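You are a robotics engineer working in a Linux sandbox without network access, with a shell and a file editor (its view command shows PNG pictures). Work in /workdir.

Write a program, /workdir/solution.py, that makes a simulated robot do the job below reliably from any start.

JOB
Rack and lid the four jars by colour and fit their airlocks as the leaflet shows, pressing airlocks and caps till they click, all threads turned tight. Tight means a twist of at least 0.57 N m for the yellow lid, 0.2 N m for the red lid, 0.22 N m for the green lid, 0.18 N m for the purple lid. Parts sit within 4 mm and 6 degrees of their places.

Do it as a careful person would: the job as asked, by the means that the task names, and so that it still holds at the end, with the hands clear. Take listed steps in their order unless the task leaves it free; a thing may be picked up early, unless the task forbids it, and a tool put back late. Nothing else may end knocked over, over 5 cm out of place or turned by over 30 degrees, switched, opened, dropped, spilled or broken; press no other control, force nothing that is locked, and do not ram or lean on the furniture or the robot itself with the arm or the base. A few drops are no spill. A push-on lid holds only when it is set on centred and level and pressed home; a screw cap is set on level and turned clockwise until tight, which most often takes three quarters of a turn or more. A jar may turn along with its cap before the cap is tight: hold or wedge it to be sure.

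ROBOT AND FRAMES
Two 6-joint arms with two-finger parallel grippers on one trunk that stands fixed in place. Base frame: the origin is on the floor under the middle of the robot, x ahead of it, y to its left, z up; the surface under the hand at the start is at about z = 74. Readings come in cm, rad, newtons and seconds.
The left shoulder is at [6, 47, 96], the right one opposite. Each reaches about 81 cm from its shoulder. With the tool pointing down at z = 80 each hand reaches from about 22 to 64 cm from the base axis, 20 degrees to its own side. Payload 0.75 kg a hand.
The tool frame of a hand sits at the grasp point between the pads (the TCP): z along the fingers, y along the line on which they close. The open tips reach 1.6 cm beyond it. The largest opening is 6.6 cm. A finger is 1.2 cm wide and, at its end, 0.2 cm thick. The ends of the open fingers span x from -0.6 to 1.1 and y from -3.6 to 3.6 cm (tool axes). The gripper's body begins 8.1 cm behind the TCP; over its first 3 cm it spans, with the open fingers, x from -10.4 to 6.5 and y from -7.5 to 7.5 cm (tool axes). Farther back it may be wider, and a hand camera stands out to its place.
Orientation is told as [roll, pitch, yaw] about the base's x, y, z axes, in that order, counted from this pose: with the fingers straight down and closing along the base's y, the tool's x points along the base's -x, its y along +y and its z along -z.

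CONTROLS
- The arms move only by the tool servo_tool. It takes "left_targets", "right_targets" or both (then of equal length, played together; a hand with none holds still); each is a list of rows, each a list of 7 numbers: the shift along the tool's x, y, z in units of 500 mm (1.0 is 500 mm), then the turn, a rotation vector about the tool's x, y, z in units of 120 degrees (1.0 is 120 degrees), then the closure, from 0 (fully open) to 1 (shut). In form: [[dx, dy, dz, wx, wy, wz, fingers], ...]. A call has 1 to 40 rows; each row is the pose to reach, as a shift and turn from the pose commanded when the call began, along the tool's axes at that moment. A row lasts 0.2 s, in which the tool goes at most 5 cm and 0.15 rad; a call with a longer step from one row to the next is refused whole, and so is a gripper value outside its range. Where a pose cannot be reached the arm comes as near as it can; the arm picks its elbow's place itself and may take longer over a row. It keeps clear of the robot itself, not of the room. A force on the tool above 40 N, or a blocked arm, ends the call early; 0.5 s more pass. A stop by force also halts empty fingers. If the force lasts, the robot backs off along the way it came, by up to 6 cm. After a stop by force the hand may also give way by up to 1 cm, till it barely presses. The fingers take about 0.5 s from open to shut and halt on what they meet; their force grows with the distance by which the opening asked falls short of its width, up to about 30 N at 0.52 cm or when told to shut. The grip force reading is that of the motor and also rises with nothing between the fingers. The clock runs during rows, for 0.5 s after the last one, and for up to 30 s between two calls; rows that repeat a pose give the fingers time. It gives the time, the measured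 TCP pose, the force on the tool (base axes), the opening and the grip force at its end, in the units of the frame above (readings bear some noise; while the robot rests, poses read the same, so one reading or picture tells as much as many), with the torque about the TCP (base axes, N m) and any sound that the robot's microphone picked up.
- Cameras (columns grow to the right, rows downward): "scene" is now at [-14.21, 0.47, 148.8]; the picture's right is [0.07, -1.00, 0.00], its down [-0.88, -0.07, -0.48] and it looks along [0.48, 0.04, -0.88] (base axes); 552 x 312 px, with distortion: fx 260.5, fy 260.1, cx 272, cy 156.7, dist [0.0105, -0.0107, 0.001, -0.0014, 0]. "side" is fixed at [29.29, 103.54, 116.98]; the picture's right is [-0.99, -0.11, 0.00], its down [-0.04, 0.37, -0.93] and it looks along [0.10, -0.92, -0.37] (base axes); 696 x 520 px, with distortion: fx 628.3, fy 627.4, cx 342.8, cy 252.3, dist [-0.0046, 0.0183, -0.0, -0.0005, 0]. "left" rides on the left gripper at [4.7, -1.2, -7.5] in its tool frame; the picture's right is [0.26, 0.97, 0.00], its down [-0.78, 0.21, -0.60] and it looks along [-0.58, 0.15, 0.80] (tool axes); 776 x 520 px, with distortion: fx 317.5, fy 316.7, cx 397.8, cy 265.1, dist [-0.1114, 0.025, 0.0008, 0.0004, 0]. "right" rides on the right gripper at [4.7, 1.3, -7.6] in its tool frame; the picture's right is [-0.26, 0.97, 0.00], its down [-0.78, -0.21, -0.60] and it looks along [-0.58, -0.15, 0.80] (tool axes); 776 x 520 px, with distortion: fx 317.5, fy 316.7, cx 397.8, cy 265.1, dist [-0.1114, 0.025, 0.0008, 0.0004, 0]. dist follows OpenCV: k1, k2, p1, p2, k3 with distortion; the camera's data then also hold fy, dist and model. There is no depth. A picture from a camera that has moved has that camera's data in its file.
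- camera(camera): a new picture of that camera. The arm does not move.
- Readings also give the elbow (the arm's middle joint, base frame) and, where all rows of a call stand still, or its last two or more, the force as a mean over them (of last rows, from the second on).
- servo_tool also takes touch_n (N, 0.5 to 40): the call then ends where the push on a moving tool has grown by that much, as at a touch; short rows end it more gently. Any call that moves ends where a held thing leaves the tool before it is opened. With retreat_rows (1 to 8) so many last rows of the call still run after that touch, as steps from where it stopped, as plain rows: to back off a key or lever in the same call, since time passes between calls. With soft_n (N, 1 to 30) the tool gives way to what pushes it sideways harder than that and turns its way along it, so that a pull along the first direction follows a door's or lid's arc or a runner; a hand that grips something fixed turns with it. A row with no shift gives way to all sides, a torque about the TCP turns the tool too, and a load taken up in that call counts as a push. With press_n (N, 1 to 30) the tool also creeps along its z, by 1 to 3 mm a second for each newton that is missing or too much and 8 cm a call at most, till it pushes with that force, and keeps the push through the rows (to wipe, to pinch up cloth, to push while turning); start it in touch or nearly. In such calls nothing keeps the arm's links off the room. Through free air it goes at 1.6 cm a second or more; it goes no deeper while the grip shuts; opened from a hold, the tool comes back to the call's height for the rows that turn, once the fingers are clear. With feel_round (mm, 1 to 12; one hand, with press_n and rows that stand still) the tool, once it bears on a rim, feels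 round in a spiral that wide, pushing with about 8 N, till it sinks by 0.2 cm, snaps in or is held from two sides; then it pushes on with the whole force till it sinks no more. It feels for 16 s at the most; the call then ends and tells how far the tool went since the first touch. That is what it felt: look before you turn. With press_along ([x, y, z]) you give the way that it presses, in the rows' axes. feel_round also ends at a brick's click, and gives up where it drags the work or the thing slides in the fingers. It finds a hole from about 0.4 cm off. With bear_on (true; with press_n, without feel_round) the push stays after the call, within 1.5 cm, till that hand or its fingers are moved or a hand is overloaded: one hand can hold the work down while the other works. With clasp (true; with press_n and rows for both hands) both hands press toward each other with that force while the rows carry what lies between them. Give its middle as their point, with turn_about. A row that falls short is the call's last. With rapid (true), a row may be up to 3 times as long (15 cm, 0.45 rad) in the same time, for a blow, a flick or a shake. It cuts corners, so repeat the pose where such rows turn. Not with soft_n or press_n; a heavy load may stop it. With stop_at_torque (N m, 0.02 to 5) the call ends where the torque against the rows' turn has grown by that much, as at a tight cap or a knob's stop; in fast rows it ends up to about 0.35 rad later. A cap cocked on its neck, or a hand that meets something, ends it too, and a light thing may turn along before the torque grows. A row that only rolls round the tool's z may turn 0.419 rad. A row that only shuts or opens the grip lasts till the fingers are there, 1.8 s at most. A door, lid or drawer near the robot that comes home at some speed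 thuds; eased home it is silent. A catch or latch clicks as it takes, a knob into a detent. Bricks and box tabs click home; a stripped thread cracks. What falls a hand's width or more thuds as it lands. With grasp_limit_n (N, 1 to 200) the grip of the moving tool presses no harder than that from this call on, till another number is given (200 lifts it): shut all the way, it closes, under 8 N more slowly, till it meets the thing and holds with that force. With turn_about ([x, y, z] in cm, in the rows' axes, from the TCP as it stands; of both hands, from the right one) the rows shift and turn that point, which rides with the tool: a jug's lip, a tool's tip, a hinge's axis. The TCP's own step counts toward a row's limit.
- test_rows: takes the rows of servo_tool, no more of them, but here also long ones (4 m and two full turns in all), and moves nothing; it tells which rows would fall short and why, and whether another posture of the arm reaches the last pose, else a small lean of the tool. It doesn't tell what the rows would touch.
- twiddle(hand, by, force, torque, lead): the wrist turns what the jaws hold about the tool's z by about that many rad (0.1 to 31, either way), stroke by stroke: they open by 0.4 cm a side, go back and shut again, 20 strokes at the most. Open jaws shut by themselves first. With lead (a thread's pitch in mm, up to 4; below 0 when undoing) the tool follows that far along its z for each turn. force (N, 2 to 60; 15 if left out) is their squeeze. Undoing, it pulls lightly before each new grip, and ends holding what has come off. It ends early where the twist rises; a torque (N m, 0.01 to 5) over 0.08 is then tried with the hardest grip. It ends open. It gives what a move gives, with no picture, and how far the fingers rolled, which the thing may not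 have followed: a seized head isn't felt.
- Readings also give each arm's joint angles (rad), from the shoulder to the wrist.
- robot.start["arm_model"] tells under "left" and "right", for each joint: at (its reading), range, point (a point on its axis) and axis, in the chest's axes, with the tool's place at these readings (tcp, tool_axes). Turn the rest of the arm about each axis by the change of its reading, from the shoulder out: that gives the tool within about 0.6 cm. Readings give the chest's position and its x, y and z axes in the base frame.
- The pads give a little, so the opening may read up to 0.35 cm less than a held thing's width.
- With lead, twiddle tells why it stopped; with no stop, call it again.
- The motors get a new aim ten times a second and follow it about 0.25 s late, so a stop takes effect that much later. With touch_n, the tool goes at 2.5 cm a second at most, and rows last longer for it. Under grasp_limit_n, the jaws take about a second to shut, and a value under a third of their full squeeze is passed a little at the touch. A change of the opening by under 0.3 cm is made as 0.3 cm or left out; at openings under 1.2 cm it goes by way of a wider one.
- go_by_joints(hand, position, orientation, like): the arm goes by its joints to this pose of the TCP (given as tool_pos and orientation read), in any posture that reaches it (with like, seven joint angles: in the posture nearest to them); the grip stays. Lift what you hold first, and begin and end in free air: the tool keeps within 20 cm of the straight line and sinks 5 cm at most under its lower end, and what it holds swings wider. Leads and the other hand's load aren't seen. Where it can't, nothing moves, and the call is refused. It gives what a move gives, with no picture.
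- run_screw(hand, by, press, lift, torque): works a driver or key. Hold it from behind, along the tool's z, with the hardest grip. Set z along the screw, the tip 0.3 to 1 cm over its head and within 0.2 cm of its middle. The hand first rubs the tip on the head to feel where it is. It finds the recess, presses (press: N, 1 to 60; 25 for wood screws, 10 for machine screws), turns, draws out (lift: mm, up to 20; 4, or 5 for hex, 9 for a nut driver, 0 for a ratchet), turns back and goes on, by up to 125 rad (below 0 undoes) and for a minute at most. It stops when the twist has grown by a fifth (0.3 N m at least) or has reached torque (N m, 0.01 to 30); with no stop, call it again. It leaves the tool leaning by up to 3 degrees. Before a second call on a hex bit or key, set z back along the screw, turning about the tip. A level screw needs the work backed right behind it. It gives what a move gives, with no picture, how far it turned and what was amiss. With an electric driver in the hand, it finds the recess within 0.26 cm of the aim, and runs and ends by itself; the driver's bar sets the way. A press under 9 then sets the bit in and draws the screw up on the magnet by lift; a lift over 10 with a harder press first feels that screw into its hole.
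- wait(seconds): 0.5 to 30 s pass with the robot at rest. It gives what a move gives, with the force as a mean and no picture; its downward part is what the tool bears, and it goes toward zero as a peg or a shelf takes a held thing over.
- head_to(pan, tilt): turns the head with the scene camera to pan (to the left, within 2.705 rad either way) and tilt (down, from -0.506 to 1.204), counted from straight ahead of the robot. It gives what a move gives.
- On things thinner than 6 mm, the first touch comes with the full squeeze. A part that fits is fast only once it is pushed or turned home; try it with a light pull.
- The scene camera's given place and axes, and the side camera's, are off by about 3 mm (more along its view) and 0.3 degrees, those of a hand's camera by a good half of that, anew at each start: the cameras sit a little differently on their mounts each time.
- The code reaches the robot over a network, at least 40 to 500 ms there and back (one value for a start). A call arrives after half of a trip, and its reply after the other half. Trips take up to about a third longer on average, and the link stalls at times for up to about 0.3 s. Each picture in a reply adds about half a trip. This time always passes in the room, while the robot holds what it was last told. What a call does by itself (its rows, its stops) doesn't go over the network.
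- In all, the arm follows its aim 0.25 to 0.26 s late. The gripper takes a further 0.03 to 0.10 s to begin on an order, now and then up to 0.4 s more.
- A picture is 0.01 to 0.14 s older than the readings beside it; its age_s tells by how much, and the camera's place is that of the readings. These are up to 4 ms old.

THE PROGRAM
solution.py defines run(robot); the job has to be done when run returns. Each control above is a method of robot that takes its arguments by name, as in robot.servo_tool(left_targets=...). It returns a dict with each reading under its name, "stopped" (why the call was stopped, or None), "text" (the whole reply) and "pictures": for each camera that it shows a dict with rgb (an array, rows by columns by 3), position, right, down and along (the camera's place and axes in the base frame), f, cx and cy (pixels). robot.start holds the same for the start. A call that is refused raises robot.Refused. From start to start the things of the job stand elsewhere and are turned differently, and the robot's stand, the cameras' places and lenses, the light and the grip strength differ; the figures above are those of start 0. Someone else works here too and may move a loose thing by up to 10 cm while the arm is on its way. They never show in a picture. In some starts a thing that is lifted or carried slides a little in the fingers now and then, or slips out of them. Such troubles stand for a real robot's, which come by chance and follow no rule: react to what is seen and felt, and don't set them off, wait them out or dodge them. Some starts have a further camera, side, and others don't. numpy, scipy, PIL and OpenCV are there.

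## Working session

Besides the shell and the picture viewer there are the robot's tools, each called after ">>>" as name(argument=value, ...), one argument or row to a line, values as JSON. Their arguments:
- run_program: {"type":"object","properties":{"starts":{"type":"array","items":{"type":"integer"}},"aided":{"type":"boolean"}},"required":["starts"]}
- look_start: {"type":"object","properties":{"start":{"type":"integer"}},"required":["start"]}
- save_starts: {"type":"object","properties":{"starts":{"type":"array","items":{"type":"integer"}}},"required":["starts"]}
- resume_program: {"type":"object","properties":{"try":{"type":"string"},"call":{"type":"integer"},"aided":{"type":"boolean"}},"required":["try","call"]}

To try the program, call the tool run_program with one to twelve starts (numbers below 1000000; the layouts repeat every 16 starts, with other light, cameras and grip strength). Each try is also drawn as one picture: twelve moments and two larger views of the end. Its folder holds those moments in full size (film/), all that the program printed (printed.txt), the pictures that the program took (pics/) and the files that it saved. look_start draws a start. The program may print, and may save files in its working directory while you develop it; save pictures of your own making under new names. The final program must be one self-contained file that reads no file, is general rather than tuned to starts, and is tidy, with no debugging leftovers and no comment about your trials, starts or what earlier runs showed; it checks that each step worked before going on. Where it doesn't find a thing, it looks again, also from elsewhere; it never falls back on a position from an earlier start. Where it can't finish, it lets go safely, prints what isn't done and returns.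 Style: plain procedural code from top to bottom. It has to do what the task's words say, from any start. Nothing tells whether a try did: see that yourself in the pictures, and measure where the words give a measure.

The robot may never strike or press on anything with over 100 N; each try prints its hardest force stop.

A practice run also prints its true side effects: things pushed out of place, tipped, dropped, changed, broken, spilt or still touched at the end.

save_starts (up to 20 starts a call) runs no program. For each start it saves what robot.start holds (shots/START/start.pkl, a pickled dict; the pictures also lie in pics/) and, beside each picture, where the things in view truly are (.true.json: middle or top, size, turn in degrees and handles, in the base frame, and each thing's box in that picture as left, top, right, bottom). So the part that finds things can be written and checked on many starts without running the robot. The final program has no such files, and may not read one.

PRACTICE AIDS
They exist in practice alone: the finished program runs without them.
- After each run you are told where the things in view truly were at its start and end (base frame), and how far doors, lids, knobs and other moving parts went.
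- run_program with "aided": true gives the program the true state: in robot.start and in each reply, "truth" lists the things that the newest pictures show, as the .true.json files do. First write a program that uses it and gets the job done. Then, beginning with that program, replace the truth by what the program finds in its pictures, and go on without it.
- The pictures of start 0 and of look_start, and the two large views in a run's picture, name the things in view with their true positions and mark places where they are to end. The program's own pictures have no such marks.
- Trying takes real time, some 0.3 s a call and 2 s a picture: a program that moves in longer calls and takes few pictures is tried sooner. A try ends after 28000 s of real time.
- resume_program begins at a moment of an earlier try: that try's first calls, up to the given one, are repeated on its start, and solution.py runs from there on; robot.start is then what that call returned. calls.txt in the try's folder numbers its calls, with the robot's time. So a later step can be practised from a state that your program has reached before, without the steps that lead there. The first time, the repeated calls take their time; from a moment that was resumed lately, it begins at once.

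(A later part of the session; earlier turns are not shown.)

>>> run_program(
  starts=[500,501,502,503,504,505,506,507,508,509,510,511],
)

```text
start 500: the program ran to its end; ended at 1507 s after 874 calls; force stops 0; side effects: none; picture: runs/025_start500/film.png
truly, at the start (base frame, cm): jar rack middle [48.0, 3.2, 75.8], turned -85.0 degrees; yellow banded jar middle [52.8, 27.4, 80.5], turned -90.0 degrees; blue float middle [45.1, -22.3, 76.7], turned -90.0 degrees; red banded jar middle [60.2, 44.3, 79.7], turned 80.0 degrees; blue float middle [47.8, -29.8, 76.7], turned -169.0 degrees; green banded jar middle [44.0, 43.0, 80.5], turned -90.0 degrees; blue float middle [40.9, -27.8, 76.7], turned -24.0 degrees; purple banded jar middle [52.8, 35.2, 80.5], turned -90.0 degrees; blue float middle [48.0, -39.1, 76.7], turned 178.0 degrees; yellow lid middle [35.2, 35.2, 75.9], turned -90.0 degrees; clear airlock middle [53.1, -22.3, 79.8], turned -90.0 degrees; white dust cap middle [39.1, -22.3, 75.6], turned -90.0 degrees; red lid middle [43.3, 33.4, 75.9], turned 93.0 degrees; clear airlock middle [66.2, -29.8, 75.6], turned 179.0 degrees; white dust cap middle [34.6, -28.1, 75.6], turned -90.0 degrees; green lid middle [35.2, 27.4, 75.9], turned -90.0 degrees
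truly, at the end (base frame, cm): jar rack middle [47.6, 2.9, 75.8], turned -85.0 degrees; yellow banded jar middle [46.8, 16.3, 80.5], turned -111.0 degrees; blue float middle [48.0, 7.3, 90.2], turned -113.0 degrees; red banded jar middle [47.8, 7.3, 80.5], turned -50.0 degrees; blue float middle [46.8, 16.1, 90.2], turned -164.0 degrees; green banded jar middle [48.7, -1.5, 80.5], turned -84.0 degrees; blue float middle [48.6, -1.4, 90.2], turned -57.0 degrees; purple banded jar middle [49.6, -10.4, 80.5], turned 65.0 degrees; blue float middle [49.5, -10.5, 90.2], turned -71.0 degrees; yellow lid middle [46.8, 16.3, 85.7], turned 82.0 degrees; clear airlock middle [46.8, 16.3, 88.7], turned 5.0 degrees; white dust cap middle [46.8, 16.3, 92.9], turned 154.0 degrees; red lid middle [47.8, 7.3, 85.7], turned -108.0 degrees; clear airlock middle [49.6, -10.4, 88.7], turned -29.0 degrees; white dust cap middle [48.7, -1.5, 92.9], turned 21.0 degrees; green lid middle [48.7, -1.5, 85.7], turned -7.0 degrees

start 501: the program ran to its end; ended at 1573 s after 930 calls; force stops 0; side effects: none; picture: runs/025_start501/film.png
truly, at the start (base frame, cm): jar rack middle [48.1, 17.1, 75.8], turned -89.0 degrees; yellow banded jar middle [53.4, 42.2, 80.5], turned -90.0 degrees; blue float middle [48.7, -19.1, 76.7], turned 38.0 degrees; red banded jar middle [61.3, 62.4, 79.5], turned -82.0 degrees; blue float middle [47.0, -5.6, 76.7], turned 136.0 degrees; green banded jar middle [41.7, 70.5, 76.7], turned 179.0 degrees; blue float middle [40.3, -13.8, 76.7], turned -130.0 degrees; purple banded jar middle [53.7, 52.0, 80.5], turned 22.0 degrees; blue float middle [45.1, -24.7, 76.7], turned -90.0 degrees; yellow lid middle [32.5, 50.6,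 75.9], turned 165.0 degrees; clear airlock middle [53.1, -7.3, 79.8], turned -90.0 degrees; white dust cap middle [39.1, -7.3, 75.6], turned -90.0 degrees; red lid middle [43.5, 43.2, 75.9], turned -8.0 degrees; clear airlock middle [53.1, -13.1, 79.8], turned -90.0 degrees; white dust cap middle [32.5, -13.1, 75.6], turned -61.0 degrees; green lid middle [35.8, 42.2, 75.9], turned -90.0 degrees
truly, at the end (base frame, cm): jar rack middle [47.3, 17.0, 75.8], turned -90.0 degrees; yellow banded jar middle [47.8, 30.5, 80.5], turned -20.0 degrees; blue float middle [47.9, 3.5, 90.2], turned 110.0 degrees; red banded jar middle [47.7, 21.4, 80.5], turned 156.0 degrees; blue float middle [47.7, 30.5, 90.2], turned 148.0 degrees; green banded jar middle [47.7, 12.4, 80.5], turned 41.0 degrees; blue float middle [47.6, 21.6, 90.2], turned -149.0 degrees; purple banded jar middle [47.8, 3.5, 80.5], turned 56.0 degrees; blue float middle [47.9, 12.4, 90.2], turned -126.0 degrees; yellow lid middle [47.8, 30.5, 85.7], turned 166.0 degrees; clear airlock middle [47.8, 30.5, 88.7], turned -109.0 degrees; white dust cap middle [47.7, 21.4, 92.9], turned -166.0 degrees; red lid middle [47.7, 21.4, 85.7], turned -23.0 degrees; clear airlock middle [47.7, 21.4, 88.7], turned -48.0 degrees; white dust cap middle [47.8, 30.5, 92.9], turned -27.0 degrees; green lid middle [47.7, 12.4, 85.7], turned -104.0 degrees

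start 502: the program ran to its end; ended at 1798 s after 1001 calls; force stops 0; side effects: lock lid1 is still touched; picture: runs/025_start502/film.png
truly, at the start (base frame, cm): jar rack middle [45.9, -2.5, 75.8], turned -89.0 degrees; yellow banded jar middle [53.4, 22.2, 80.5], turned -90.0 degrees; blue float middle [45.7, -26.0, 76.7], turned 67.0 degrees; red banded jar middle [52.8, 40.6, 80.5], turned 173.0 degrees; blue float middle [29.7, -36.4, 75.1], turned -91.0 degrees; green banded jar middle [44.6, 37.8, 80.5], turned -90.0 degrees; blue float middle [36.6, -34.0, 76.7], turned 176.0 degrees; purple banded jar middle [53.4, 30.0, 80.5], turned -90.0 degrees; blue float middle [45.5, -41.5, 76.7], turned -60.0 degrees; yellow lid middle [32.5, 30.5, 75.9], turned -53.0 degrees; clear airlock middle [53.1, -27.3, 79.8], turned -90.0 degrees; white dust cap middle [39.1, -27.3, 75.6], turned -90.0 degrees; red lid middle [44.6, 22.2, 75.9], turned -90.0 degrees; clear airlock middle [53.1, -33.1, 79.8], turned -90.0 degrees; white dust cap middle [31.8, -29.7, 75.6], turned 7.0 degrees; green lid middle [35.8, 22.2, 75.9], turned -90.0 degrees
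truly, at the end (base frame, cm): jar rack middle [45.6, -2.6, 75.8], turned -88.0 degrees; yellow banded jar middle [45.7, 10.8, 80.5], turned -129.0 degrees; blue float middle [46.2, -7.5, 90.2], turned 163.0 degrees; red banded jar middle [21.9, 4.0, 78.9], turned -96.0 degrees; blue float middle [29.5, -36.4, 75.1], turned -90.0 degrees; green banded jar middle [46.2, -7.3, 80.5], turned -80.0 degrees; blue float middle [46.6, -16.0, 90.2], turned 136.0 degrees; purple banded jar middle [46.5, -16.2, 80.5], turned -9.0 degrees; blue float middle [46.0, 10.8, 90.2], turned -77.0 degrees; yellow lid middle [45.7, 10.8, 85.7], turned 85.0 degrees; clear airlock middle [45.7, 10.8, 88.7], turned 2.0 degrees; white dust cap middle [46.2, -7.3, 92.9], turned 63.0 degrees; red lid middle [20.0, 4.0, 83.7], turned -142.0 degrees; clear airlock middle [46.2, -7.3, 88.7], turned -95.0 degrees; white dust cap middle [31.4, -29.9, 75.6], turned 8.0 degrees; green lid middle [46.2, -7.3, 85.7], turned -116.0 degrees
Not done: the red jar, from its step 'jar' on.

start 503: the program ran to its end; ended at 2029 s after 965 calls; force stops 0; side effects: none; picture: runs/025_start503/film.png
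truly, at the start (base frame, cm): jar rack middle [48.7, 2.8, 75.8], turned -91.0 degrees; yellow banded jar middle [53.4, 27.2, 80.5], turned -90.0 degrees; blue float middle [45.1, -22.3, 76.7], turned -90.0 degrees; red banded jar middle [66.8, 40.7, 76.8], turned 89.0 degrees; blue float middle [59.3, -31.3, 75.1], turned -90.0 degrees; green banded jar middle [44.6, 42.8, 80.5], turned -90.0 degrees; blue float middle [44.8, -28.4, 76.7], turned -8.0 degrees; purple banded jar middle [53.4, 35.0, 80.5], turned -90.0 degrees; blue float middle [39.4, -42.5, 76.7], turned -44.0 degrees; yellow lid middle [35.8, 35.0, 75.9], turned -90.0 degrees; clear airlock middle [53.1, -22.3, 79.8], turned -90.0 degrees; white dust cap middle [37.2, -23.5, 75.6], turned -61.0 degrees; red lid middle [44.6, 27.2, 75.9], turned -90.0 degrees; clear airlock middle [53.1, -28.1, 79.8], turned -90.0 degrees; white dust cap middle [32.3, -30.7, 75.6], turned 61.0 degrees; green lid middle [35.8, 27.2, 75.9], turned -90.0 degrees
truly, at the end (base frame, cm): jar rack middle [48.7, 2.8, 75.8], turned -91.0 degrees; yellow banded jar middle [49.5, 16.2, 80.5], turned -132.0 degrees; blue float middle [49.4, 7.4, 90.2], turned 30.0 degrees; red banded jar middle [49.3, 7.4, 80.5], turned 161.0 degrees; blue float middle [49.1, -10.9, 90.2], turned -28.0 degrees; green banded jar middle [49.2, -1.9, 80.5], turned -149.0 degrees; blue float middle [49.6, 16.0, 90.2], turned -33.0 degrees; purple banded jar middle [49.0, -10.8, 80.5], turned -121.0 degrees; blue float middle [49.4, -1.8, 90.2], turned 79.0 degrees; yellow lid middle [49.5, 16.2, 85.7], turned 1.0 degrees; clear airlock middle [49.5, 16.2, 88.7], turned -1.0 degrees; white dust cap middle [49.5, 16.2, 92.9], turned 173.0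 degrees; red lid middle [49.3, 7.4, 85.7], turned -114.0 degrees; clear airlock middle [49.2, -1.9, 88.7], turned -15.0 degrees; white dust cap middle [49.0, -10.8, 92.9], turned 149.0 degrees; green lid middle [49.2, -1.9, 85.7], turned -87.0 degrees

start 504: the program ran to its end; ended at 1870 s after 1028 calls; force stops 0; side effects: none; picture: runs/025_start504/film.png
truly, at the start (base frame, cm): jar rack middle [49.6, 12.0, 75.8], turned -90.0 degrees; yellow banded jar middle [53.4, 37.2, 80.5], turned -90.0 degrees; blue float middle [47.6, -24.8, 76.7], turned 76.0 degrees; red banded jar middle [67.4, 52.3, 76.8], turned -89.0 degrees; blue float middle [47.1, -14.3, 76.7], turned -132.0 degrees; green banded jar middle [44.5, 48.2, 80.5], turned -89.0 degrees; blue float middle [32.5, -11.3, 76.7], turned -157.0 degrees; purple banded jar middle [53.4, 45.0, 80.5], turned -90.0 degrees; blue float middle [41.7, -31.0, 76.7], turned 153.0 degrees; yellow lid middle [35.8, 45.0, 75.9], turned -90.0 degrees; clear airlock middle [53.1, -12.3, 79.8], turned -90.0 degrees; white dust cap middle [40.9, -12.4, 75.6], turned 125.0 degrees; red lid middle [44.6, 37.2, 75.9], turned -90.0 degrees; clear airlock middle [53.1, -18.1, 79.8], turned -90.0 degrees; white dust cap middle [34.6, -18.1, 75.6], turned -90.0 degrees; green lid middle [35.8, 37.2, 75.9], turned -90.0 degrees
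truly, at the end (base frame, cm): jar rack middle [49.1, 12.0, 75.8], turned -90.0 degrees; yellow banded jar middle [49.6, 25.6, 80.5], turned -162.0 degrees; blue float middle [49.7, -1.6, 90.2], turned 163.0 degrees; red banded jar middle [49.6, 16.6, 80.5], turned -72.0 degrees; blue float middle [49.5, 7.6, 90.2], turned -180.0 degrees; green banded jar middle [49.6, 7.7, 80.5], turned -176.0 degrees; blue float middle [49.7, 25.5, 90.2], turned -159.0 degrees; purple banded jar middle [49.6, -1.6, 80.5], turned 89.0 degrees; blue float middle [49.8, 16.6, 90.2], turned 91.0 degrees; yellow lid middle [49.6, 25.6, 85.7], turned -89.0 degrees; clear airlock middle [49.6, 16.6, 88.7], turned -106.0 degrees; white dust cap middle [49.6, -1.6, 92.9], turned -177.0 degrees; red lid middle [49.6, 16.6, 85.7], turned 30.0 degrees; clear airlock middle [49.6, 25.6, 88.7], turned -47.0 degrees; white dust cap middle [49.6, 25.6, 92.9], turned -121.0 degrees; green lid middle [49.6, 7.7, 85.7], turned -103.0 degrees

start 505: the program ran to its end; ended at 1583 s after 880 calls; force stops 0; side effects: none; picture: runs/025_start505/film.png
truly, at the start (base frame, cm): jar rack middle [40.0, 7.1, 75.8], turned -94.0 degrees; yellow banded jar middle [48.4, 32.2, 80.5], turned -90.0 degrees; blue float middle [40.7, -18.4, 76.7], turned 46.0 degrees; red banded jar middle [56.5, 47.0, 79.5], turned -173.0 degrees; blue float middle [40.2, -24.0, 76.7], turned 9.0 degrees; green banded jar middle [39.9, 42.0, 80.5], turned -1.0 degrees; blue float middle [40.1, -28.9, 76.7], turned -90.0 degrees; purple banded jar middle [48.4, 40.0, 80.5], turned -90.0 degrees; blue float middle [54.0, -26.6, 75.7], turned 1.0 degrees; yellow lid middle [30.8, 40.0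, 75.9], turned -90.0 degrees; clear airlock middle [48.1, -17.3, 79.8], turned -90.0 degrees; white dust cap middle [34.1, -17.3, 75.6], turned -90.0 degrees; red lid middle [37.5, 32.1, 75.9], turned -87.0 degrees; clear airlock middle [48.1, -23.1, 79.8], turned -90.0 degrees; white dust cap middle [27.3, -27.2, 75.6], turned -154.0 degrees; green lid middle [30.8, 32.2, 75.9], turned -90.0 degrees
truly, at the end (base frame, cm): jar rack middle [39.5, 7.4, 75.8], turned -95.0 degrees; yellow banded jar middle [41.3, 20.8, 80.5], turned -105.0 degrees; blue float middle [40.8, 11.8, 90.2], turned 10.0 degrees; red banded jar middle [40.6, 11.7, 80.5], turned 124.0 degrees; blue float middle [41.2, 20.8, 90.2], turned -25.0 degrees; green banded jar middle [39.6, 3.0, 80.5], turned -8.0 degrees; blue float middle [38.6, -6.3, 90.2], turned 0.0 degrees; purple banded jar middle [38.8, -6.1, 80.5], turned -95.0 degrees; blue float middle [39.5, 3.0, 90.2], turned 85.0 degrees; yellow lid middle [41.3, 20.8, 85.7], turned -78.0 degrees; clear airlock middle [41.3, 20.8, 88.7], turned -66.0 degrees; white dust cap middle [40.6, 11.7, 92.9], turned -140.0 degrees; red lid middle [40.6, 11.7, 85.7], turned -73.0 degrees; clear airlock middle [40.6, 11.7, 88.7], turned -3.0 degrees; white dust cap middle [39.6, 3.0, 92.9], turned 129.0 degrees; green lid middle [39.6, 3.0, 85.7], turned 12.0 degrees

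start 506: the program ran to its end; ended at 1669 s after 920 calls; force stops 0; side effects: none; picture: runs/025_start506/film.png
truly, at the start (base frame, cm): jar rack middle [39.9, 7.3, 75.8], turned -76.0 degrees; yellow banded jar middle [48.4, 32.2, 80.5], turned -90.0 degrees; blue float middle [40.1, -17.3, 76.7], turned -90.0 degrees; red banded jar middle [51.7, 48.2, 80.5], turned -80.0 degrees; blue float middle [32.6, -15.2, 76.7], turned 27.0 degrees; green banded jar middle [39.6, 47.8, 80.5], turned -90.0 degrees; blue float middle [27.0, -27.9, 76.7], turned 99.0 degrees; purple banded jar middle [48.4, 40.0, 80.5], turned -90.0 degrees; blue float middle [44.1, -37.0, 76.7], turned 50.0 degrees; yellow lid middle [30.8, 40.0, 75.9], turned -90.0 degrees; clear airlock middle [48.1, -17.3, 79.8], turned -90.0 degrees; white dust cap middle [35.0, -20.8, 75.6], turned 83.0 degrees; red lid middle [39.9, 38.3, 75.9], turned 40.0 degrees; clear airlock middle [51.9, -23.6, 76.6], turned 173.0 degrees; white dust cap middle [29.6, -23.1, 75.6], turned -90.0 degrees; green lid middle [31.0, 33.3, 75.9], turned -92.0 degrees
truly, at the end (base frame, cm): jar rack middle [39.6, 7.5, 75.8], turned -78.0 degrees; yellow banded jar middle [37.4, 20.8, 80.5], turned -90.0 degrees; blue float middle [37.3, 20.7, 90.2], turned -96.0 degrees; red banded jar middle [39.2, 12.1, 80.5], turned -121.0 degrees; blue float middle [39.3, 11.9, 90.2], turned -7.0 degrees; green banded jar middle [41.2, 3.3, 80.5], turned -137.0 degrees; blue float middle [41.3, 3.4, 90.2], turned 48.0 degrees; purple banded jar middle [43.0, -5.7, 80.5], turned -156.0 degrees; blue float middle [42.9, -5.8, 90.2], turned -105.0 degrees; yellow lid middle [37.4, 20.8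, 85.7], turned -62.0 degrees; clear airlock middle [39.2, 12.1, 88.7], turned -99.0 degrees; white dust cap middle [41.2, 3.3, 92.9], turned -116.0 degrees; red lid middle [39.2, 12.1, 85.7], turned 170.0 degrees; clear airlock middle [43.0, -5.7, 88.7], turned -130.0 degrees; white dust cap middle [43.0, -5.7, 92.9], turned -153.0 degrees; green lid middle [41.2, 3.3, 85.7], turned -126.0 degrees

start 507: the program ran to its end; ended at 1684 s after 919 calls; force stops 0; side effects: none; picture: runs/025_start507/film.png
truly, at the start (base frame, cm): jar rack middle [40.6, 8.3, 75.8], turned -88.0 degrees; yellow banded jar middle [48.4, 32.2, 80.5], turned -90.0 degrees; blue float middle [41.4, -16.2, 76.7], turned 32.0 degrees; red banded jar middle [61.4, 52.5, 76.8], turned -68.0 degrees; blue float middle [41.5, -28.4, 76.7], turned -134.0 degrees; green banded jar middle [39.6, 41.8, 80.5], turned -2.0 degrees; blue float middle [24.8, -29.2, 75.1], turned -87.0 degrees; purple banded jar middle [48.4, 40.0, 80.5], turned -90.0 degrees; blue float middle [54.1, -37.7, 75.7], turned -163.0 degrees; yellow lid middle [30.8, 40.0, 75.9], turned -90.0 degrees; clear airlock middle [48.1, -17.3, 79.8], turned -90.0 degrees; white dust cap middle [34.1, -17.3, 75.6], turned -90.0 degrees; red lid middle [39.8, 33.9, 75.9], turned 41.0 degrees; clear airlock middle [48.1, -23.1, 79.8], turned -90.0 degrees; white dust cap middle [29.6, -23.1, 75.6], turned -90.0 degrees; green lid middle [30.8, 32.2, 75.9], turned -90.0 degrees
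truly, at the end (base frame, cm): jar rack middle [40.2, 8.1, 75.8], turned -89.0 degrees; yellow banded jar middle [40.7, 21.4, 80.5], turned -93.0 degrees; blue float middle [40.8, 12.7, 90.2], turned -18.0 degrees; red banded jar middle [40.8, 12.5, 80.5], turned -67.0 degrees; blue float middle [40.9, 3.8, 90.2], turned -168.0 degrees; green banded jar middle [40.9, 3.6, 80.5], turned -30.0 degrees; blue float middle [41.1, -5.7, 90.2], turned 131.0 degrees; purple banded jar middle [41.0, -5.4, 80.5], turned 176.0 degrees; blue float middle [40.5, 21.4, 90.2], turned -81.0 degrees; yellow lid middle [40.7, 21.4, 85.7], turned -73.0 degrees; clear airlock middle [40.7, 21.4, 88.7], turned -62.0 degrees; white dust cap middle [41.0, -5.4, 92.9], turned -150.0 degrees; red lid middle [40.8, 12.5, 85.7], turned 45.0 degrees; clear airlock middle [40.8, 12.5, 88.7], turned 0.0 degrees; white dust cap middle [40.8, 12.5, 92.9], turned -165.0 degrees; green lid middle [40.9, 3.6, 85.7], turned -58.0 degrees

start 508: the program ran to its end; ended at 1615 s after 905 calls; force stops 1, the hardest at 40 N; side effects: none; picture: runs/025_start508/film.png
truly, at the start (base frame, cm): jar rack middle [44.7, 1.3, 75.8], turned -93.0 degrees; yellow banded jar middle [53.4, 27.2, 80.5], turned -90.0 degrees; blue float middle [40.2, -27.4, 76.7], turned 115.0 degrees; red banded jar middle [55.3, 43.3, 80.5], turned -22.0 degrees; blue float middle [59.9, -31.0, 75.1], turned 96.0 degrees; green banded jar middle [41.8, 55.1, 76.8], turned 2.0 degrees; blue float middle [44.2, -32.2, 76.7], turned 66.0 degrees; purple banded jar middle [53.4, 35.0, 80.5], turned -90.0 degrees; blue float middle [30.5, -34.4, 75.7], turned -141.0 degrees; yellow lid middle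 [35.8, 35.0, 75.9], turned -90.0 degrees; clear airlock middle [53.1, -22.3, 79.8], turned -90.0 degrees; white dust cap middle [39.1, -22.3, 75.6], turned -90.0 degrees; red lid middle [43.1, 32.9, 75.9], turned 113.0 degrees; clear airlock middle [53.1, -28.1, 79.8], turned -90.0 degrees; white dust cap middle [33.0, -26.5, 75.6], turned -163.0 degrees; green lid middle [35.8, 27.2, 75.9], turned -90.0 degrees
truly, at the end (base frame, cm): jar rack middle [44.0, 1.3, 75.8], turned -94.0 degrees; yellow banded jar middle [45.5, 14.7, 80.5], turned -119.0 degrees; blue float middle [44.9, 6.0, 90.2], turned -143.0 degrees; red banded jar middle [44.9, 5.8, 80.5], turned 5.0 degrees; blue float middle [43.4, -12.4, 90.2], turned 117.0 degrees; green banded jar middle [44.2, -3.1, 80.5], turned -51.0 degrees; blue float middle [45.6, 14.6, 90.2], turned 58.0 degrees; purple banded jar middle [43.5, -12.4, 80.5], turned -108.0 degrees; blue float middle [44.3, -3.0, 90.2], turned 154.0 degrees; yellow lid middle [45.5, 14.7, 85.7], turned 26.0 degrees; clear airlock middle [45.5, 14.7, 88.7], turned -4.0 degrees; white dust cap middle [44.2, -3.1, 92.9], turned 147.0 degrees; red lid middle [44.9, 5.8, 85.7], turned -7.0 degrees; clear airlock middle [44.9, 5.8, 88.7], turned -17.0 degrees; white dust cap middle [44.9, 5.8, 92.9], turned -60.0 degrees; green lid middle [44.2, -3.1, 85.7], turned -47.0 degrees

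start 509: the program ran to its end; ended at 1567 s after 858 calls; force stops 0; side effects: none; picture: runs/025_start509/film.png
truly, at the start (base frame, cm): jar rack middle [48.6, 2.5, 75.8], turned -90.0 degrees; yellow banded jar middle [52.8, 27.3, 80.5], turned -90.0 degrees; blue float middle [41.6, -28.3, 76.7], turned 90.0 degrees; red banded jar middle [52.1, 46.3, 80.5], turned 103.0 degrees; blue float middle [32.4, -34.9, 76.7], turned 85.0 degrees; green banded jar middle [43.8, 45.9, 80.5], turned -86.0 degrees; blue float middle [45.1, -33.9, 76.7], turned -90.0 degrees; purple banded jar middle [52.8, 35.1, 80.5], turned -90.0 degrees; blue float middle [46.8, -40.8, 76.7], turned 25.0 degrees; yellow lid middle [34.1, 38.0, 75.9], turned 62.0 degrees; clear airlock middle [53.1, -22.3, 79.8], turned -90.0 degrees; white dust cap middle [39.1, -22.3, 75.6], turned -90.0 degrees; red lid middle [44.0, 29.9, 75.9], turned 140.0 degrees; clear airlock middle [53.1, -28.1, 79.8], turned -90.0 degrees; white dust cap middle [34.6, -28.1, 75.6], turned -90.0 degrees; green lid middle [33.2, 27.2, 75.9], turned 84.0 degrees
truly, at the end (base frame, cm): jar rack middle [48.5, 2.4, 75.8], turned -89.0 degrees; yellow banded jar middle [48.9, 15.9, 80.5], turned -115.0 degrees; blue float middle [49.2, -2.1, 90.2], turned -162.0 degrees; red banded jar middle [49.1, 6.8, 80.5], turned 46.0 degrees; blue float middle [49.0, -11.3, 90.2], turned 50.0 degrees; green banded jar middle [49.1, -2.1, 80.5], turned -113.0 degrees; blue float middle [49.2, 6.9, 90.2], turned 17.0 degrees; purple banded jar middle [49.3, -11.3, 80.5], turned -76.0 degrees; blue float middle [48.7, 16.1, 90.2], turned -179.0 degrees; yellow lid middle [48.9, 15.9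, 85.7], turned 66.0 degrees; clear airlock middle [48.9, 15.9, 88.7], turned -117.0 degrees; white dust cap middle [48.9, 15.9, 92.9], turned 155.0 degrees; red lid middle [49.1, 6.8, 85.7], turned -20.0 degrees; clear airlock middle [49.1, 6.8, 88.7], turned 2.0 degrees; white dust cap middle [49.3, -11.3, 92.9], turned -149.0 degrees; green lid middle [49.1, -2.1, 85.7], turned 135.0 degrees

start 510: the program ran to its end; ended at 1763 s after 933 calls; force stops 0; side effects: none; picture: runs/025_start510/film.png
truly, at the start (base frame, cm): jar rack middle [49.6, -3.0, 75.8], turned -90.0 degrees; yellow banded jar middle [53.4, 22.2, 80.5], turned -90.0 degrees; blue float middle [32.7, -26.1, 76.7], turned -83.0 degrees; red banded jar middle [57.3, 40.7, 80.5], turned -123.0 degrees; blue float middle [45.1, -33.1, 76.7], turned -90.0 degrees; green banded jar middle [42.0, 41.0, 80.5], turned 136.0 degrees; blue float middle [44.3, -40.1, 76.7], turned -75.0 degrees; purple banded jar middle [66.3, 25.7, 76.8], turned 94.0 degrees; blue float middle [53.8, -50.9, 75.1], turned 177.0 degrees; yellow lid middle [35.8, 30.0, 75.9], turned -90.0 degrees; clear airlock middle [53.1, -27.3, 79.8], turned -90.0 degrees; white dust cap middle [39.1, -27.3, 75.6], turned -90.0 degrees; red lid middle [45.1, 26.0, 75.9], turned -80.0 degrees; clear airlock middle [53.1, -33.1, 79.8], turned -90.0 degrees; white dust cap middle [37.3, -33.1, 75.6], turned -171.0 degrees; green lid middle [35.8, 22.2, 75.9], turned -90.0 degrees
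truly, at the end (base frame, cm): jar rack middle [49.4, -2.9, 75.8], turned -90.0 degrees; yellow banded jar middle [50.0, 10.5, 80.5], turned -129.0 degrees; blue float middle [49.8, -7.6, 90.2], turned -142.0 degrees; red banded jar middle [49.7, 1.7, 80.5], turned -59.0 degrees; blue float middle [49.9, 10.4, 90.2], turned -120.0 degrees; green banded jar middle [50.0, -7.5, 80.5], turned 36.0 degrees; blue float middle [49.5, 1.7, 90.2], turned -53.0 degrees; purple banded jar middle [49.9, -16.3, 80.5], turned 127.0 degrees; yellow lid middle [50.0, 10.5, 85.7], turned 48.0 degrees; clear airlock middle [50.0, 10.5, 88.7], turned 0.0 degrees; white dust cap middle [50.0, 10.5, 92.9], turned 163.0 degrees; red lid middle [49.7, 1.7, 85.7], turned -165.0 degrees; clear airlock middle [49.7, 1.7, 88.7], turned -90.0 degrees; white dust cap middle [50.0, -7.5, 92.9], turned -61.0 degrees; green lid middle [50.0, -7.5, 85.7], turned 176.0 degrees; clear airlock middle [49.9, -16.3, 88.7], turned -16.0 degrees

start 511: the program ran to its end; ended at 1762 s after 979 calls; force stops 0; side effects: none; picture: runs/025_start511/film.png
truly, at the start (base frame, cm): jar rack middle [45.8, 7.4, 75.8], turned -101.0 degrees; yellow banded jar middle [53.3, 33.9, 80.5], turned -87.0 degrees; blue float middle [47.0, -18.4, 76.7], turned -58.0 degrees; red banded jar middle [59.5, 48.8, 79.5], turned 1.0 degrees; blue float middle [29.9, -18.4, 75.1], turned -88.0 degrees; green banded jar middle [43.7, 49.0, 80.5], turned -87.0 degrees; blue float middle [39.4, -24.4, 76.7], turned 92.0 degrees; purple banded jar middle [52.9, 41.7, 80.5], turned -87.0 degrees; blue float middle [55.9, -33.0, 76.7], turned 179.0 degrees; yellow lid middle [35.3, 40.7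, 75.9], turned -87.0 degrees; clear airlock middle [53.1, -17.3, 79.8], turned -90.0 degrees; white dust cap middle [41.3, -15.5, 75.6], turned 169.0 degrees; red lid middle [44.5, 33.4, 75.9], turned -87.0 degrees; clear airlock middle [53.1, -23.1, 79.8], turned -90.0 degrees; white dust cap middle [34.6, -23.1, 75.6], turned -90.0 degrees; green lid middle [35.7, 32.9, 75.9], turned -87.0 degrees
truly, at the end (base frame, cm): jar rack middle [45.1, 7.4, 75.8], turned -103.0 degrees; yellow banded jar middle [48.5, 20.4, 80.5], turned -110.0 degrees; blue float middle [48.7, 20.3, 90.2], turned 32.0 degrees; red banded jar middle [46.5, 11.8, 80.5], turned -57.0 degrees; blue float middle [42.4, -5.8, 90.2], turned -173.0 degrees; green banded jar middle [44.5, 2.9, 80.5], turned -103.0 degrees; blue float middle [46.7, 12.0, 90.2], turned 42.0 degrees; purple banded jar middle [42.5, -6.0, 80.5], turned 162.0 degrees; blue float middle [44.5, 3.0, 90.2], turned -147.0 degrees; yellow lid middle [48.5, 20.4, 85.7], turned -81.0 degrees; clear airlock middle [48.5, 20.4, 88.7], turned -59.0 degrees; white dust cap middle [42.5, -6.0, 92.9], turned 110.0 degrees; red lid middle [46.5, 11.8, 85.7], turned 111.0 degrees; clear airlock middle [46.5, 11.8, 88.7], turned -120.0 degrees; white dust cap middle [44.5, 2.9, 92.9], turned -164.0 degrees; green lid middle [44.5, 2.9, 85.7], turned -54.0 degrees
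```

View /workdir/runs/025_start502/film.png

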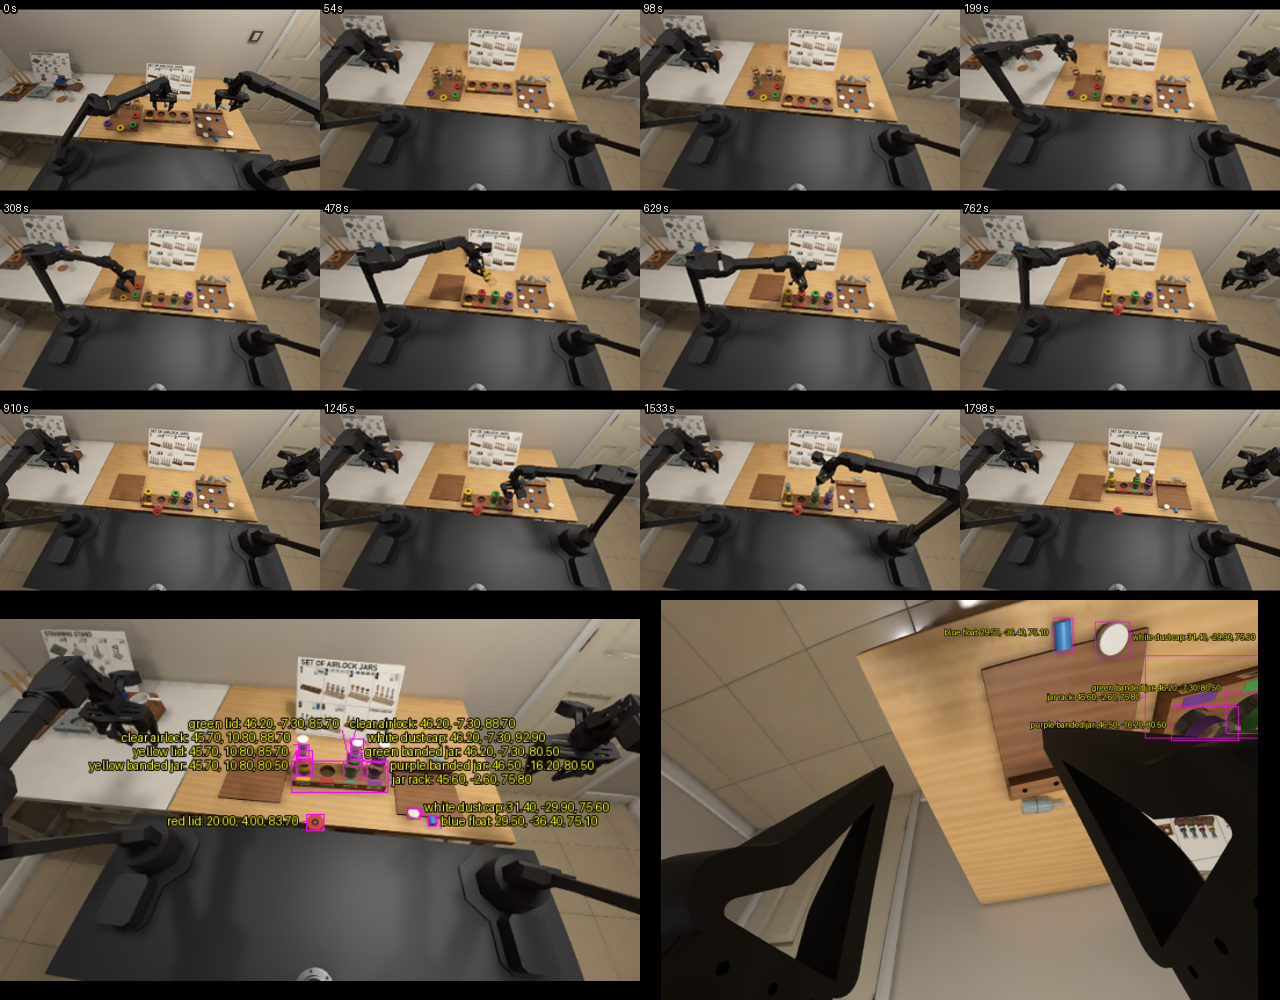

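```bash
cd /workdir; ls runs/025_start502 runs/025_start502/film; ls runs/025_start502/pics | wc -l; ls runs/025_start502/pics | head -8; head -12 runs/025_start502/calls.txt; grep -n head_to runs/025_start502/calls.txt; df -h /workdir | tail -1
```

```text
runs/025_start502:
calls.txt
film
film.png
pics
printed.txt
solution.py

runs/025_start502/film:
00_0s.png
01_54s.png
02_98s.png
03_199s.png
04_308s.png
05_478s.png
06_629s.png
07_762s.png
08_910s.png
09_1245s.png
10_1533s.png
11_1798s.png
628
000_left.json
000_left.png
000_right.json
000_right.png
000_scene.json
000_scene.png
000_side.json
000_side.png
1 4.4 s servo_tool
2 6.6 s servo_tool
3 7.8 s head_to
4 7.9 s camera
5 12.8 s servo_tool
6 12.9 s camera
7 16.6 s servo_tool
8 16.7 s camera
9 21.2 s servo_tool
10 21.3 s camera
11 26.1 s servo_tool
12 26.2 s camera
3:3 7.8 s head_to
27:27 55.2 s head_to
56:56 113.0 s head_to
352:352 596.0 s head_to
392:392 658.4 s head_to
405:405 686.7 s head_to
509:509 910.2 s head_to
/dev/vda        252G   24G   58G  29% /
```

```bash
cd /workdir; sed -n 300,405p runs/025_start502/calls.txt | awk '{printf "%s:%s:%s ", $1,$2,substr($4,1,3)}'; echo; ls runs/025_start502/pics | grep png | sed -n 95,150p | tr '\n' ' '; cat runs/025_start502/pics/$(ls runs/025_start502/pics | grep json | sed -n 100p) | tr -d '\n ' | cut -c1-500
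```

```text
300:495.4:ser 301:496.6:ser 302:497.8:ser 303:498.9:ser 304:500.6:ser 305:501.8:ser 306:503.0:ser 307:504.1:ser 308:505.1:ser 309:506.1:ser 310:508.1:ser 311:508.2:cam 312:513.0:ser 313:518.4:ser 314:518.5:cam 315:520.0:ser 316:520.1:cam 317:521.4:ser 318:521.5:cam 319:523.1:ser 320:524.5:ser 321:526.2:ser 322:528.0:ser 323:528.1:cam 324:529.6:ser 325:531.8:ser 326:531.9:cam 327:537.5:ser 328:537.6:cam 329:539.6:ser 330:541.0:ser 331:542.4:ser 332:543.9:ser 333:545.5:ser 334:550.5:ser 335:555.5:ser 336:557.1:ser 337:558.5:ser 338:560.7:ser 339:566.1:ser 340:571.3:ser 341:571.4:cam 342:573.4:ser 343:574.8:ser 344:576.3:ser 345:577.8:ser 346:581.5:ser 347:584.8:ser 348:586.4:ser 349:588.4:ser 350:590.7:ser 351:594.9:ser 352:596.0:hea 353:596.1:cam 354:600.5:ser 355:600.6:cam 356:603.4:ser 357:603.5:cam 358:605.2:ser 359:605.3:cam 360:607.1:ser 361:608.9:ser 362:610.4:ser 363:612.1:ser 364:612.2:cam 365:614.0:ser 366:614.1:cam 367:615.6:ser 368:615.6:cam 369:617.2:ser 370:617.3:cam 371:618.9:ser 372:620.4:ser 373:621.8:ser 374:623.5:ser 375:625.3:ser 376:625.4:cam 377:626.6:ser 378:628.8:ser 379:628.8:cam 380:632.2:ser 381:635.2:ser 382:635.3:cam 383:637.2:ser 384:638.7:ser 385:640.3:ser 386:643.9:ser 387:647.3:ser 388:648.9:ser 389:650.9:ser 390:653.1:ser 391:657.3:ser 392:658.4:hea 393:658.5:cam 394:662.9:ser 395:663.0:cam 396:666.6:ser 397:666.7:cam 398:670.3:ser 399:670.3:cam 400:674.7:ser 401:674.8:cam 402:680.0:ser 403:680.0:cam 404:685.6:ser 405:686.7:hea 
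234_left.png 236_left.png 240_left.png 243_left.png 245_left.png 250_left.png 253_left.png 255_left.png 257_left.png 262_left.png 266_left.png 268_left.png 270_left.png 274_left.png 277_left.png 281_left.png 283_left.png 288_left.png 291_left.png 294_left.png 296_left.png 300_left.png 303_left.png 306_left.png 320_left.png 330_left.png 332_right.png 334_right.png 353_right.png 356_left.png 358_left.png 360_left.png 365_left.png 369_left.png 371_left.png 385_left.png 398_scene.png 400_left.png 402_left.png 404_left.png 409_left.png 411_left.png 413_left.png 415_left.png 421_left.png 425_left.png 428_left.png 439_scene.png 441_left.png 443_left.png 445_left.png 447_left.png 449_left.png 452_scene.png 454_left.png 456_left.png {"position":[27.8,-0.75,92.19],"right":[0.7398,0.6653,-0.1008],"down":[0.3906,-0.3027,0.8694],"along":[0.5479,-0.6825,-0.4837],"f":317.5,"cx":397.8,"cy":265.1,"fy":316.7,"dist":[-0.1114,0.025,0.0008,0.0004,0],"model":"radial","age_s":0.016}
```

```bash
cd /workdir; cat > m.py <<'E'
#!/usr/bin/env python3
"""montage of pics of a clean run: m.py RUN START from to [cols] [width]"""
import sys,glob,cv2,numpy as np,os
run,s,a,b=map(int,sys.argv[1:5]);cols=int(sys.argv[5]) if len(sys.argv)>5 else 3;w=int(sys.argv[6]) if len(sys.argv)>6 else 440
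ims=[]
for f in sorted(glob.glob(f'runs/{run:03d}_start{s}/pics/*.png'),key=lambda f:int(os.path.basename(f).split('_')[0])):
    n=int(os.path.basename(f).split('_')[0])
    if a<=n<=b:
        im=cv2.imread(f)
        if 'scene' not in f: im=im[::-1,::-1]
        im=cv2.resize(im,(w,w*520//776),interpolation=cv2.INTER_AREA);cv2.putText(im,os.path.basename(f)[:-4],(2,14),0,.5,(0,255,255),2);ims.append(im)
while len(ims)%cols: ims.append(ims[0]*0)
cv2.imwrite('v/a.png',np.vstack([np.hstack(ims[i:i+cols]) for i in range(0,len(ims),cols)]))
E
chmod +x m.py; ./m.py 25 502 365 413
```

```text
(no output)
```

View /workdir/v/a.png

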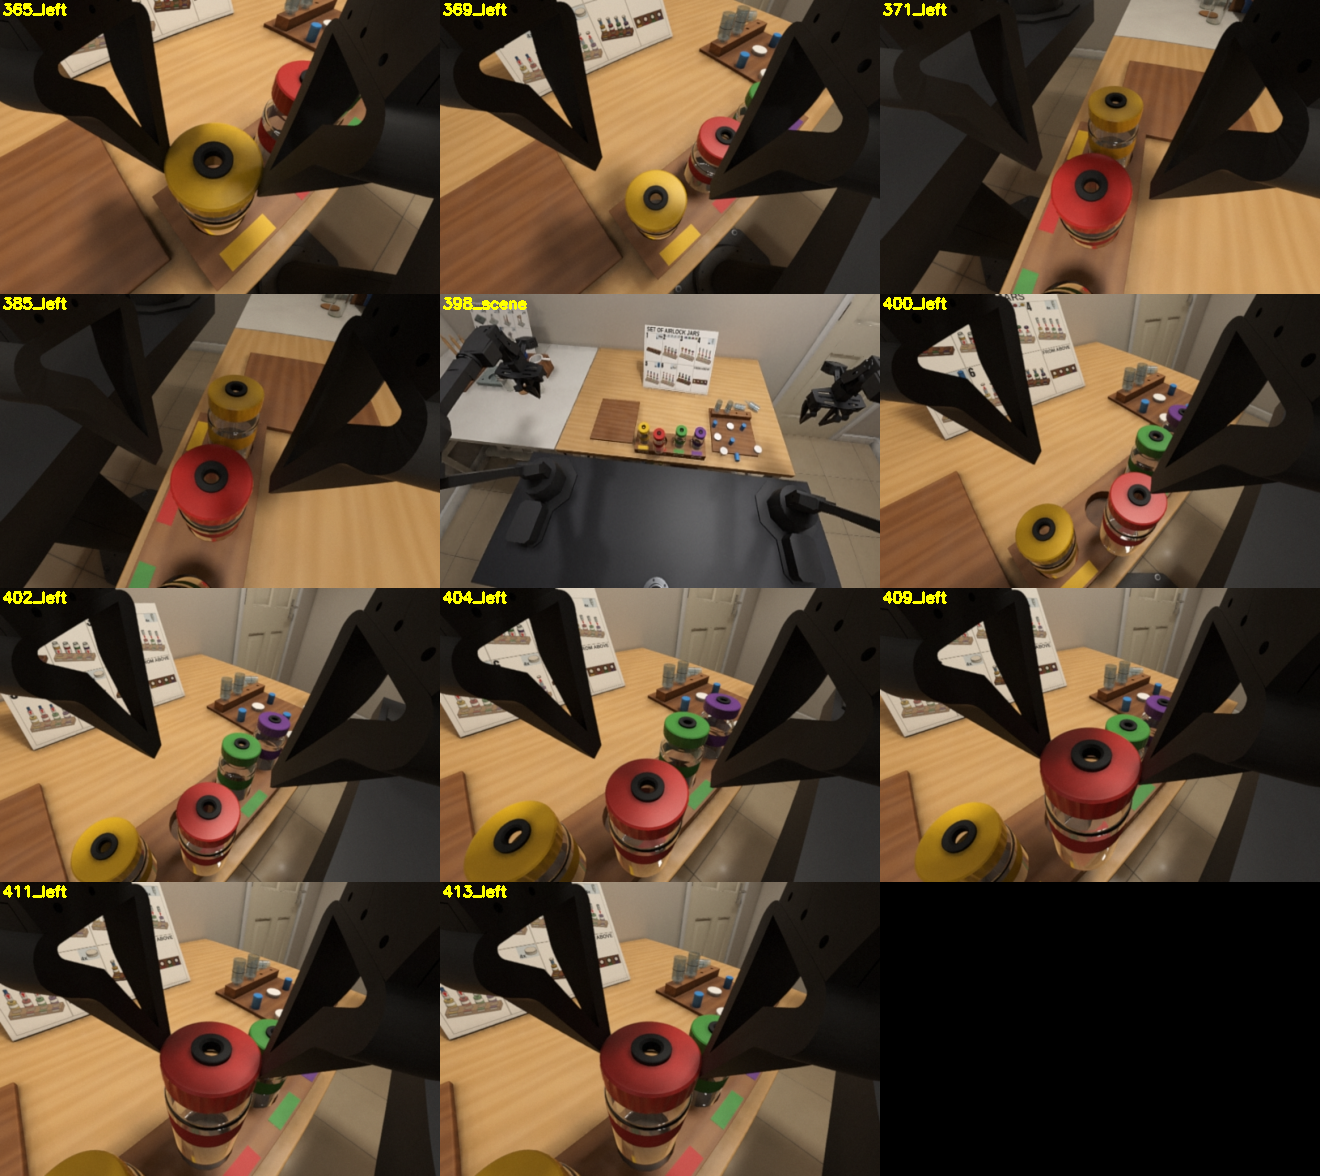

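```bash
cd /workdir; ./m.py 25 502 421 449; cat > solution.py <<'E'
def run(robot):
    print(robot.start["stopped"])
    print(robot.start["text"][:1500])
    print([(t["name"], t["centre"], t["tilt"]) for t in robot.camera(camera="left").get("truth", []) if "red" in t["name"] or "rack" in t["name"]])
E
```

```text
(no output)
```

View /workdir/v/a.png

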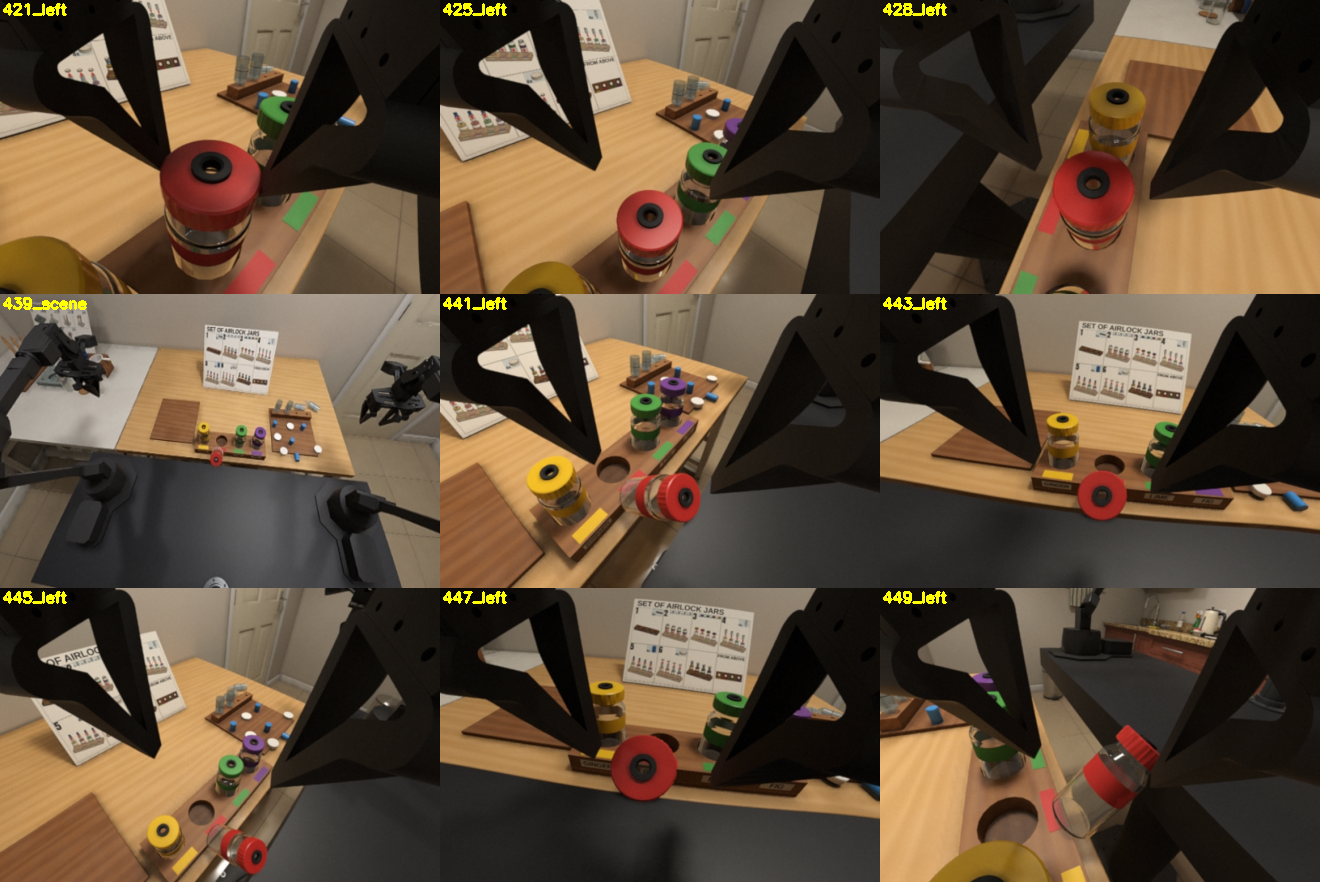

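>>> resume_program(
  try="025_start502",
  call=350,
  aided=true,
)

```text
start 502: the program ran to its end; ended at 591 s after 1 calls; force stops 0; side effects: none; picture: runs/026_start502/film.png
truly, at the start (base frame, cm): jar rack middle [45.9, -2.5, 75.8], turned -89.0 degrees; yellow banded jar middle [53.4, 22.2, 80.5], turned -90.0 degrees; blue float middle [45.7, -26.0, 76.7], turned 67.0 degrees; red banded jar middle [52.8, 40.6, 80.5], turned 173.0 degrees; blue float middle [29.7, -36.4, 75.1], turned -91.0 degrees; green banded jar middle [44.6, 37.8, 80.5], turned -90.0 degrees; blue float middle [36.6, -34.0, 76.7], turned 176.0 degrees; purple banded jar middle [53.4, 30.0, 80.5], turned -90.0 degrees; blue float middle [45.5, -41.5, 76.7], turned -60.0 degrees; yellow lid middle [32.5, 30.5, 75.9], turned -53.0 degrees; clear airlock middle [53.1, -27.3, 79.8], turned -90.0 degrees; white dust cap middle [39.1, -27.3, 75.6], turned -90.0 degrees; red lid middle [44.6, 22.2, 75.9], turned -90.0 degrees; clear airlock middle [53.1, -33.1, 79.8], turned -90.0 degrees; white dust cap middle [31.8, -29.7, 75.6], turned 7.0 degrees; green lid middle [35.8, 22.2, 75.9], turned -90.0 degrees
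truly, at the end (base frame, cm): jar rack middle [32.0, -1.9, 75.8], turned -90.0 degrees; yellow banded jar middle [32.6, 11.5, 80.5], turned -131.0 degrees; blue float middle [45.7, -26.0, 76.7], turned 67.0 degrees; red banded jar middle [28.5, 3.8, 83.1], turned 80.0 degrees; blue float middle [29.7, -36.4, 75.1], turned -91.0 degrees; green banded jar middle [32.7, -6.6, 80.5], turned -91.0 degrees; blue float middle [36.6, -34.0, 76.7], turned 176.0 degrees; purple banded jar middle [32.7, -15.4, 80.5], turned -12.0 degrees; blue float middle [45.5, -41.5, 76.7], turned -60.0 degrees; yellow lid middle [32.6, 11.5, 85.7], turned 83.0 degrees; clear airlock middle [53.1, -27.3, 79.8], turned -90.0 degrees; white dust cap middle [39.1, -27.3, 75.6], turned -90.0 degrees; red lid middle [28.4, 3.8, 88.3], turned 33.0 degrees; clear airlock middle [53.1, -33.1, 79.8], turned -90.0 degrees; white dust cap middle [31.8, -29.7, 75.6], turned 7.0 degrees; green lid middle [32.7, -6.6, 86.2], turned -45.0 degrees
stopped in row 7 (left hand): the held thing left the tool; the commanded pose is now the measured one
t: 590.7
left_tool_pos: [27.74, 3.61, 101.23]
left_orientation: [-0.019, -0.005, -1.731]
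left_ft_force: [-2.2, 5.6, -2.3]
left_wrist_torque: [-0.35, -0.06, -0.03]
left_grip_width: 0.0
left_finger_force: 25.9
left_joint angles: [1.098, 0.463, 0.0, 1.075, 0.017, 1.613, -0.634]
left_elbow: [14.5, 30.3, 120.21]
right_tool_pos: [27.65, -50.11, 104.78]
right_orientation: [-0.021, -0.068, 0.092]
right_ft_force: [-0.3, -0.5, -0.3]
right_wrist_torque: [-0.01, -0.01, 0.01]
right_grip_width: 6.61
right_finger_force: 0.1
right_joint angles: [-0.14, -0.513, 0.0, 2.096, -0.005, 1.489, -0.23]
right_elbow: [-3.51, -45.71, 125.12]
left joints allow a turn about the tool's z of: [2.269, -3.665]
chest position: [-0.01, -0.01, 96.01]
chest axes: [[1.0, 0.0, 0.0], [0.0, 1.0, 0.0], [0.0, 0.0, 1.0]]
head pan, tilt: [0.099, 0.998]
heard: thud
stopped in row 7 (left hand): the held thing left the tool; the commanded pose is now the measured one
[('jar rack', [32.0, -1.9, 75.8], 0), ('red banded jar', [28.5, 3.8, 83.1], 0), ('red lid', [28.4, 3.8, 88.3], 0)]
```

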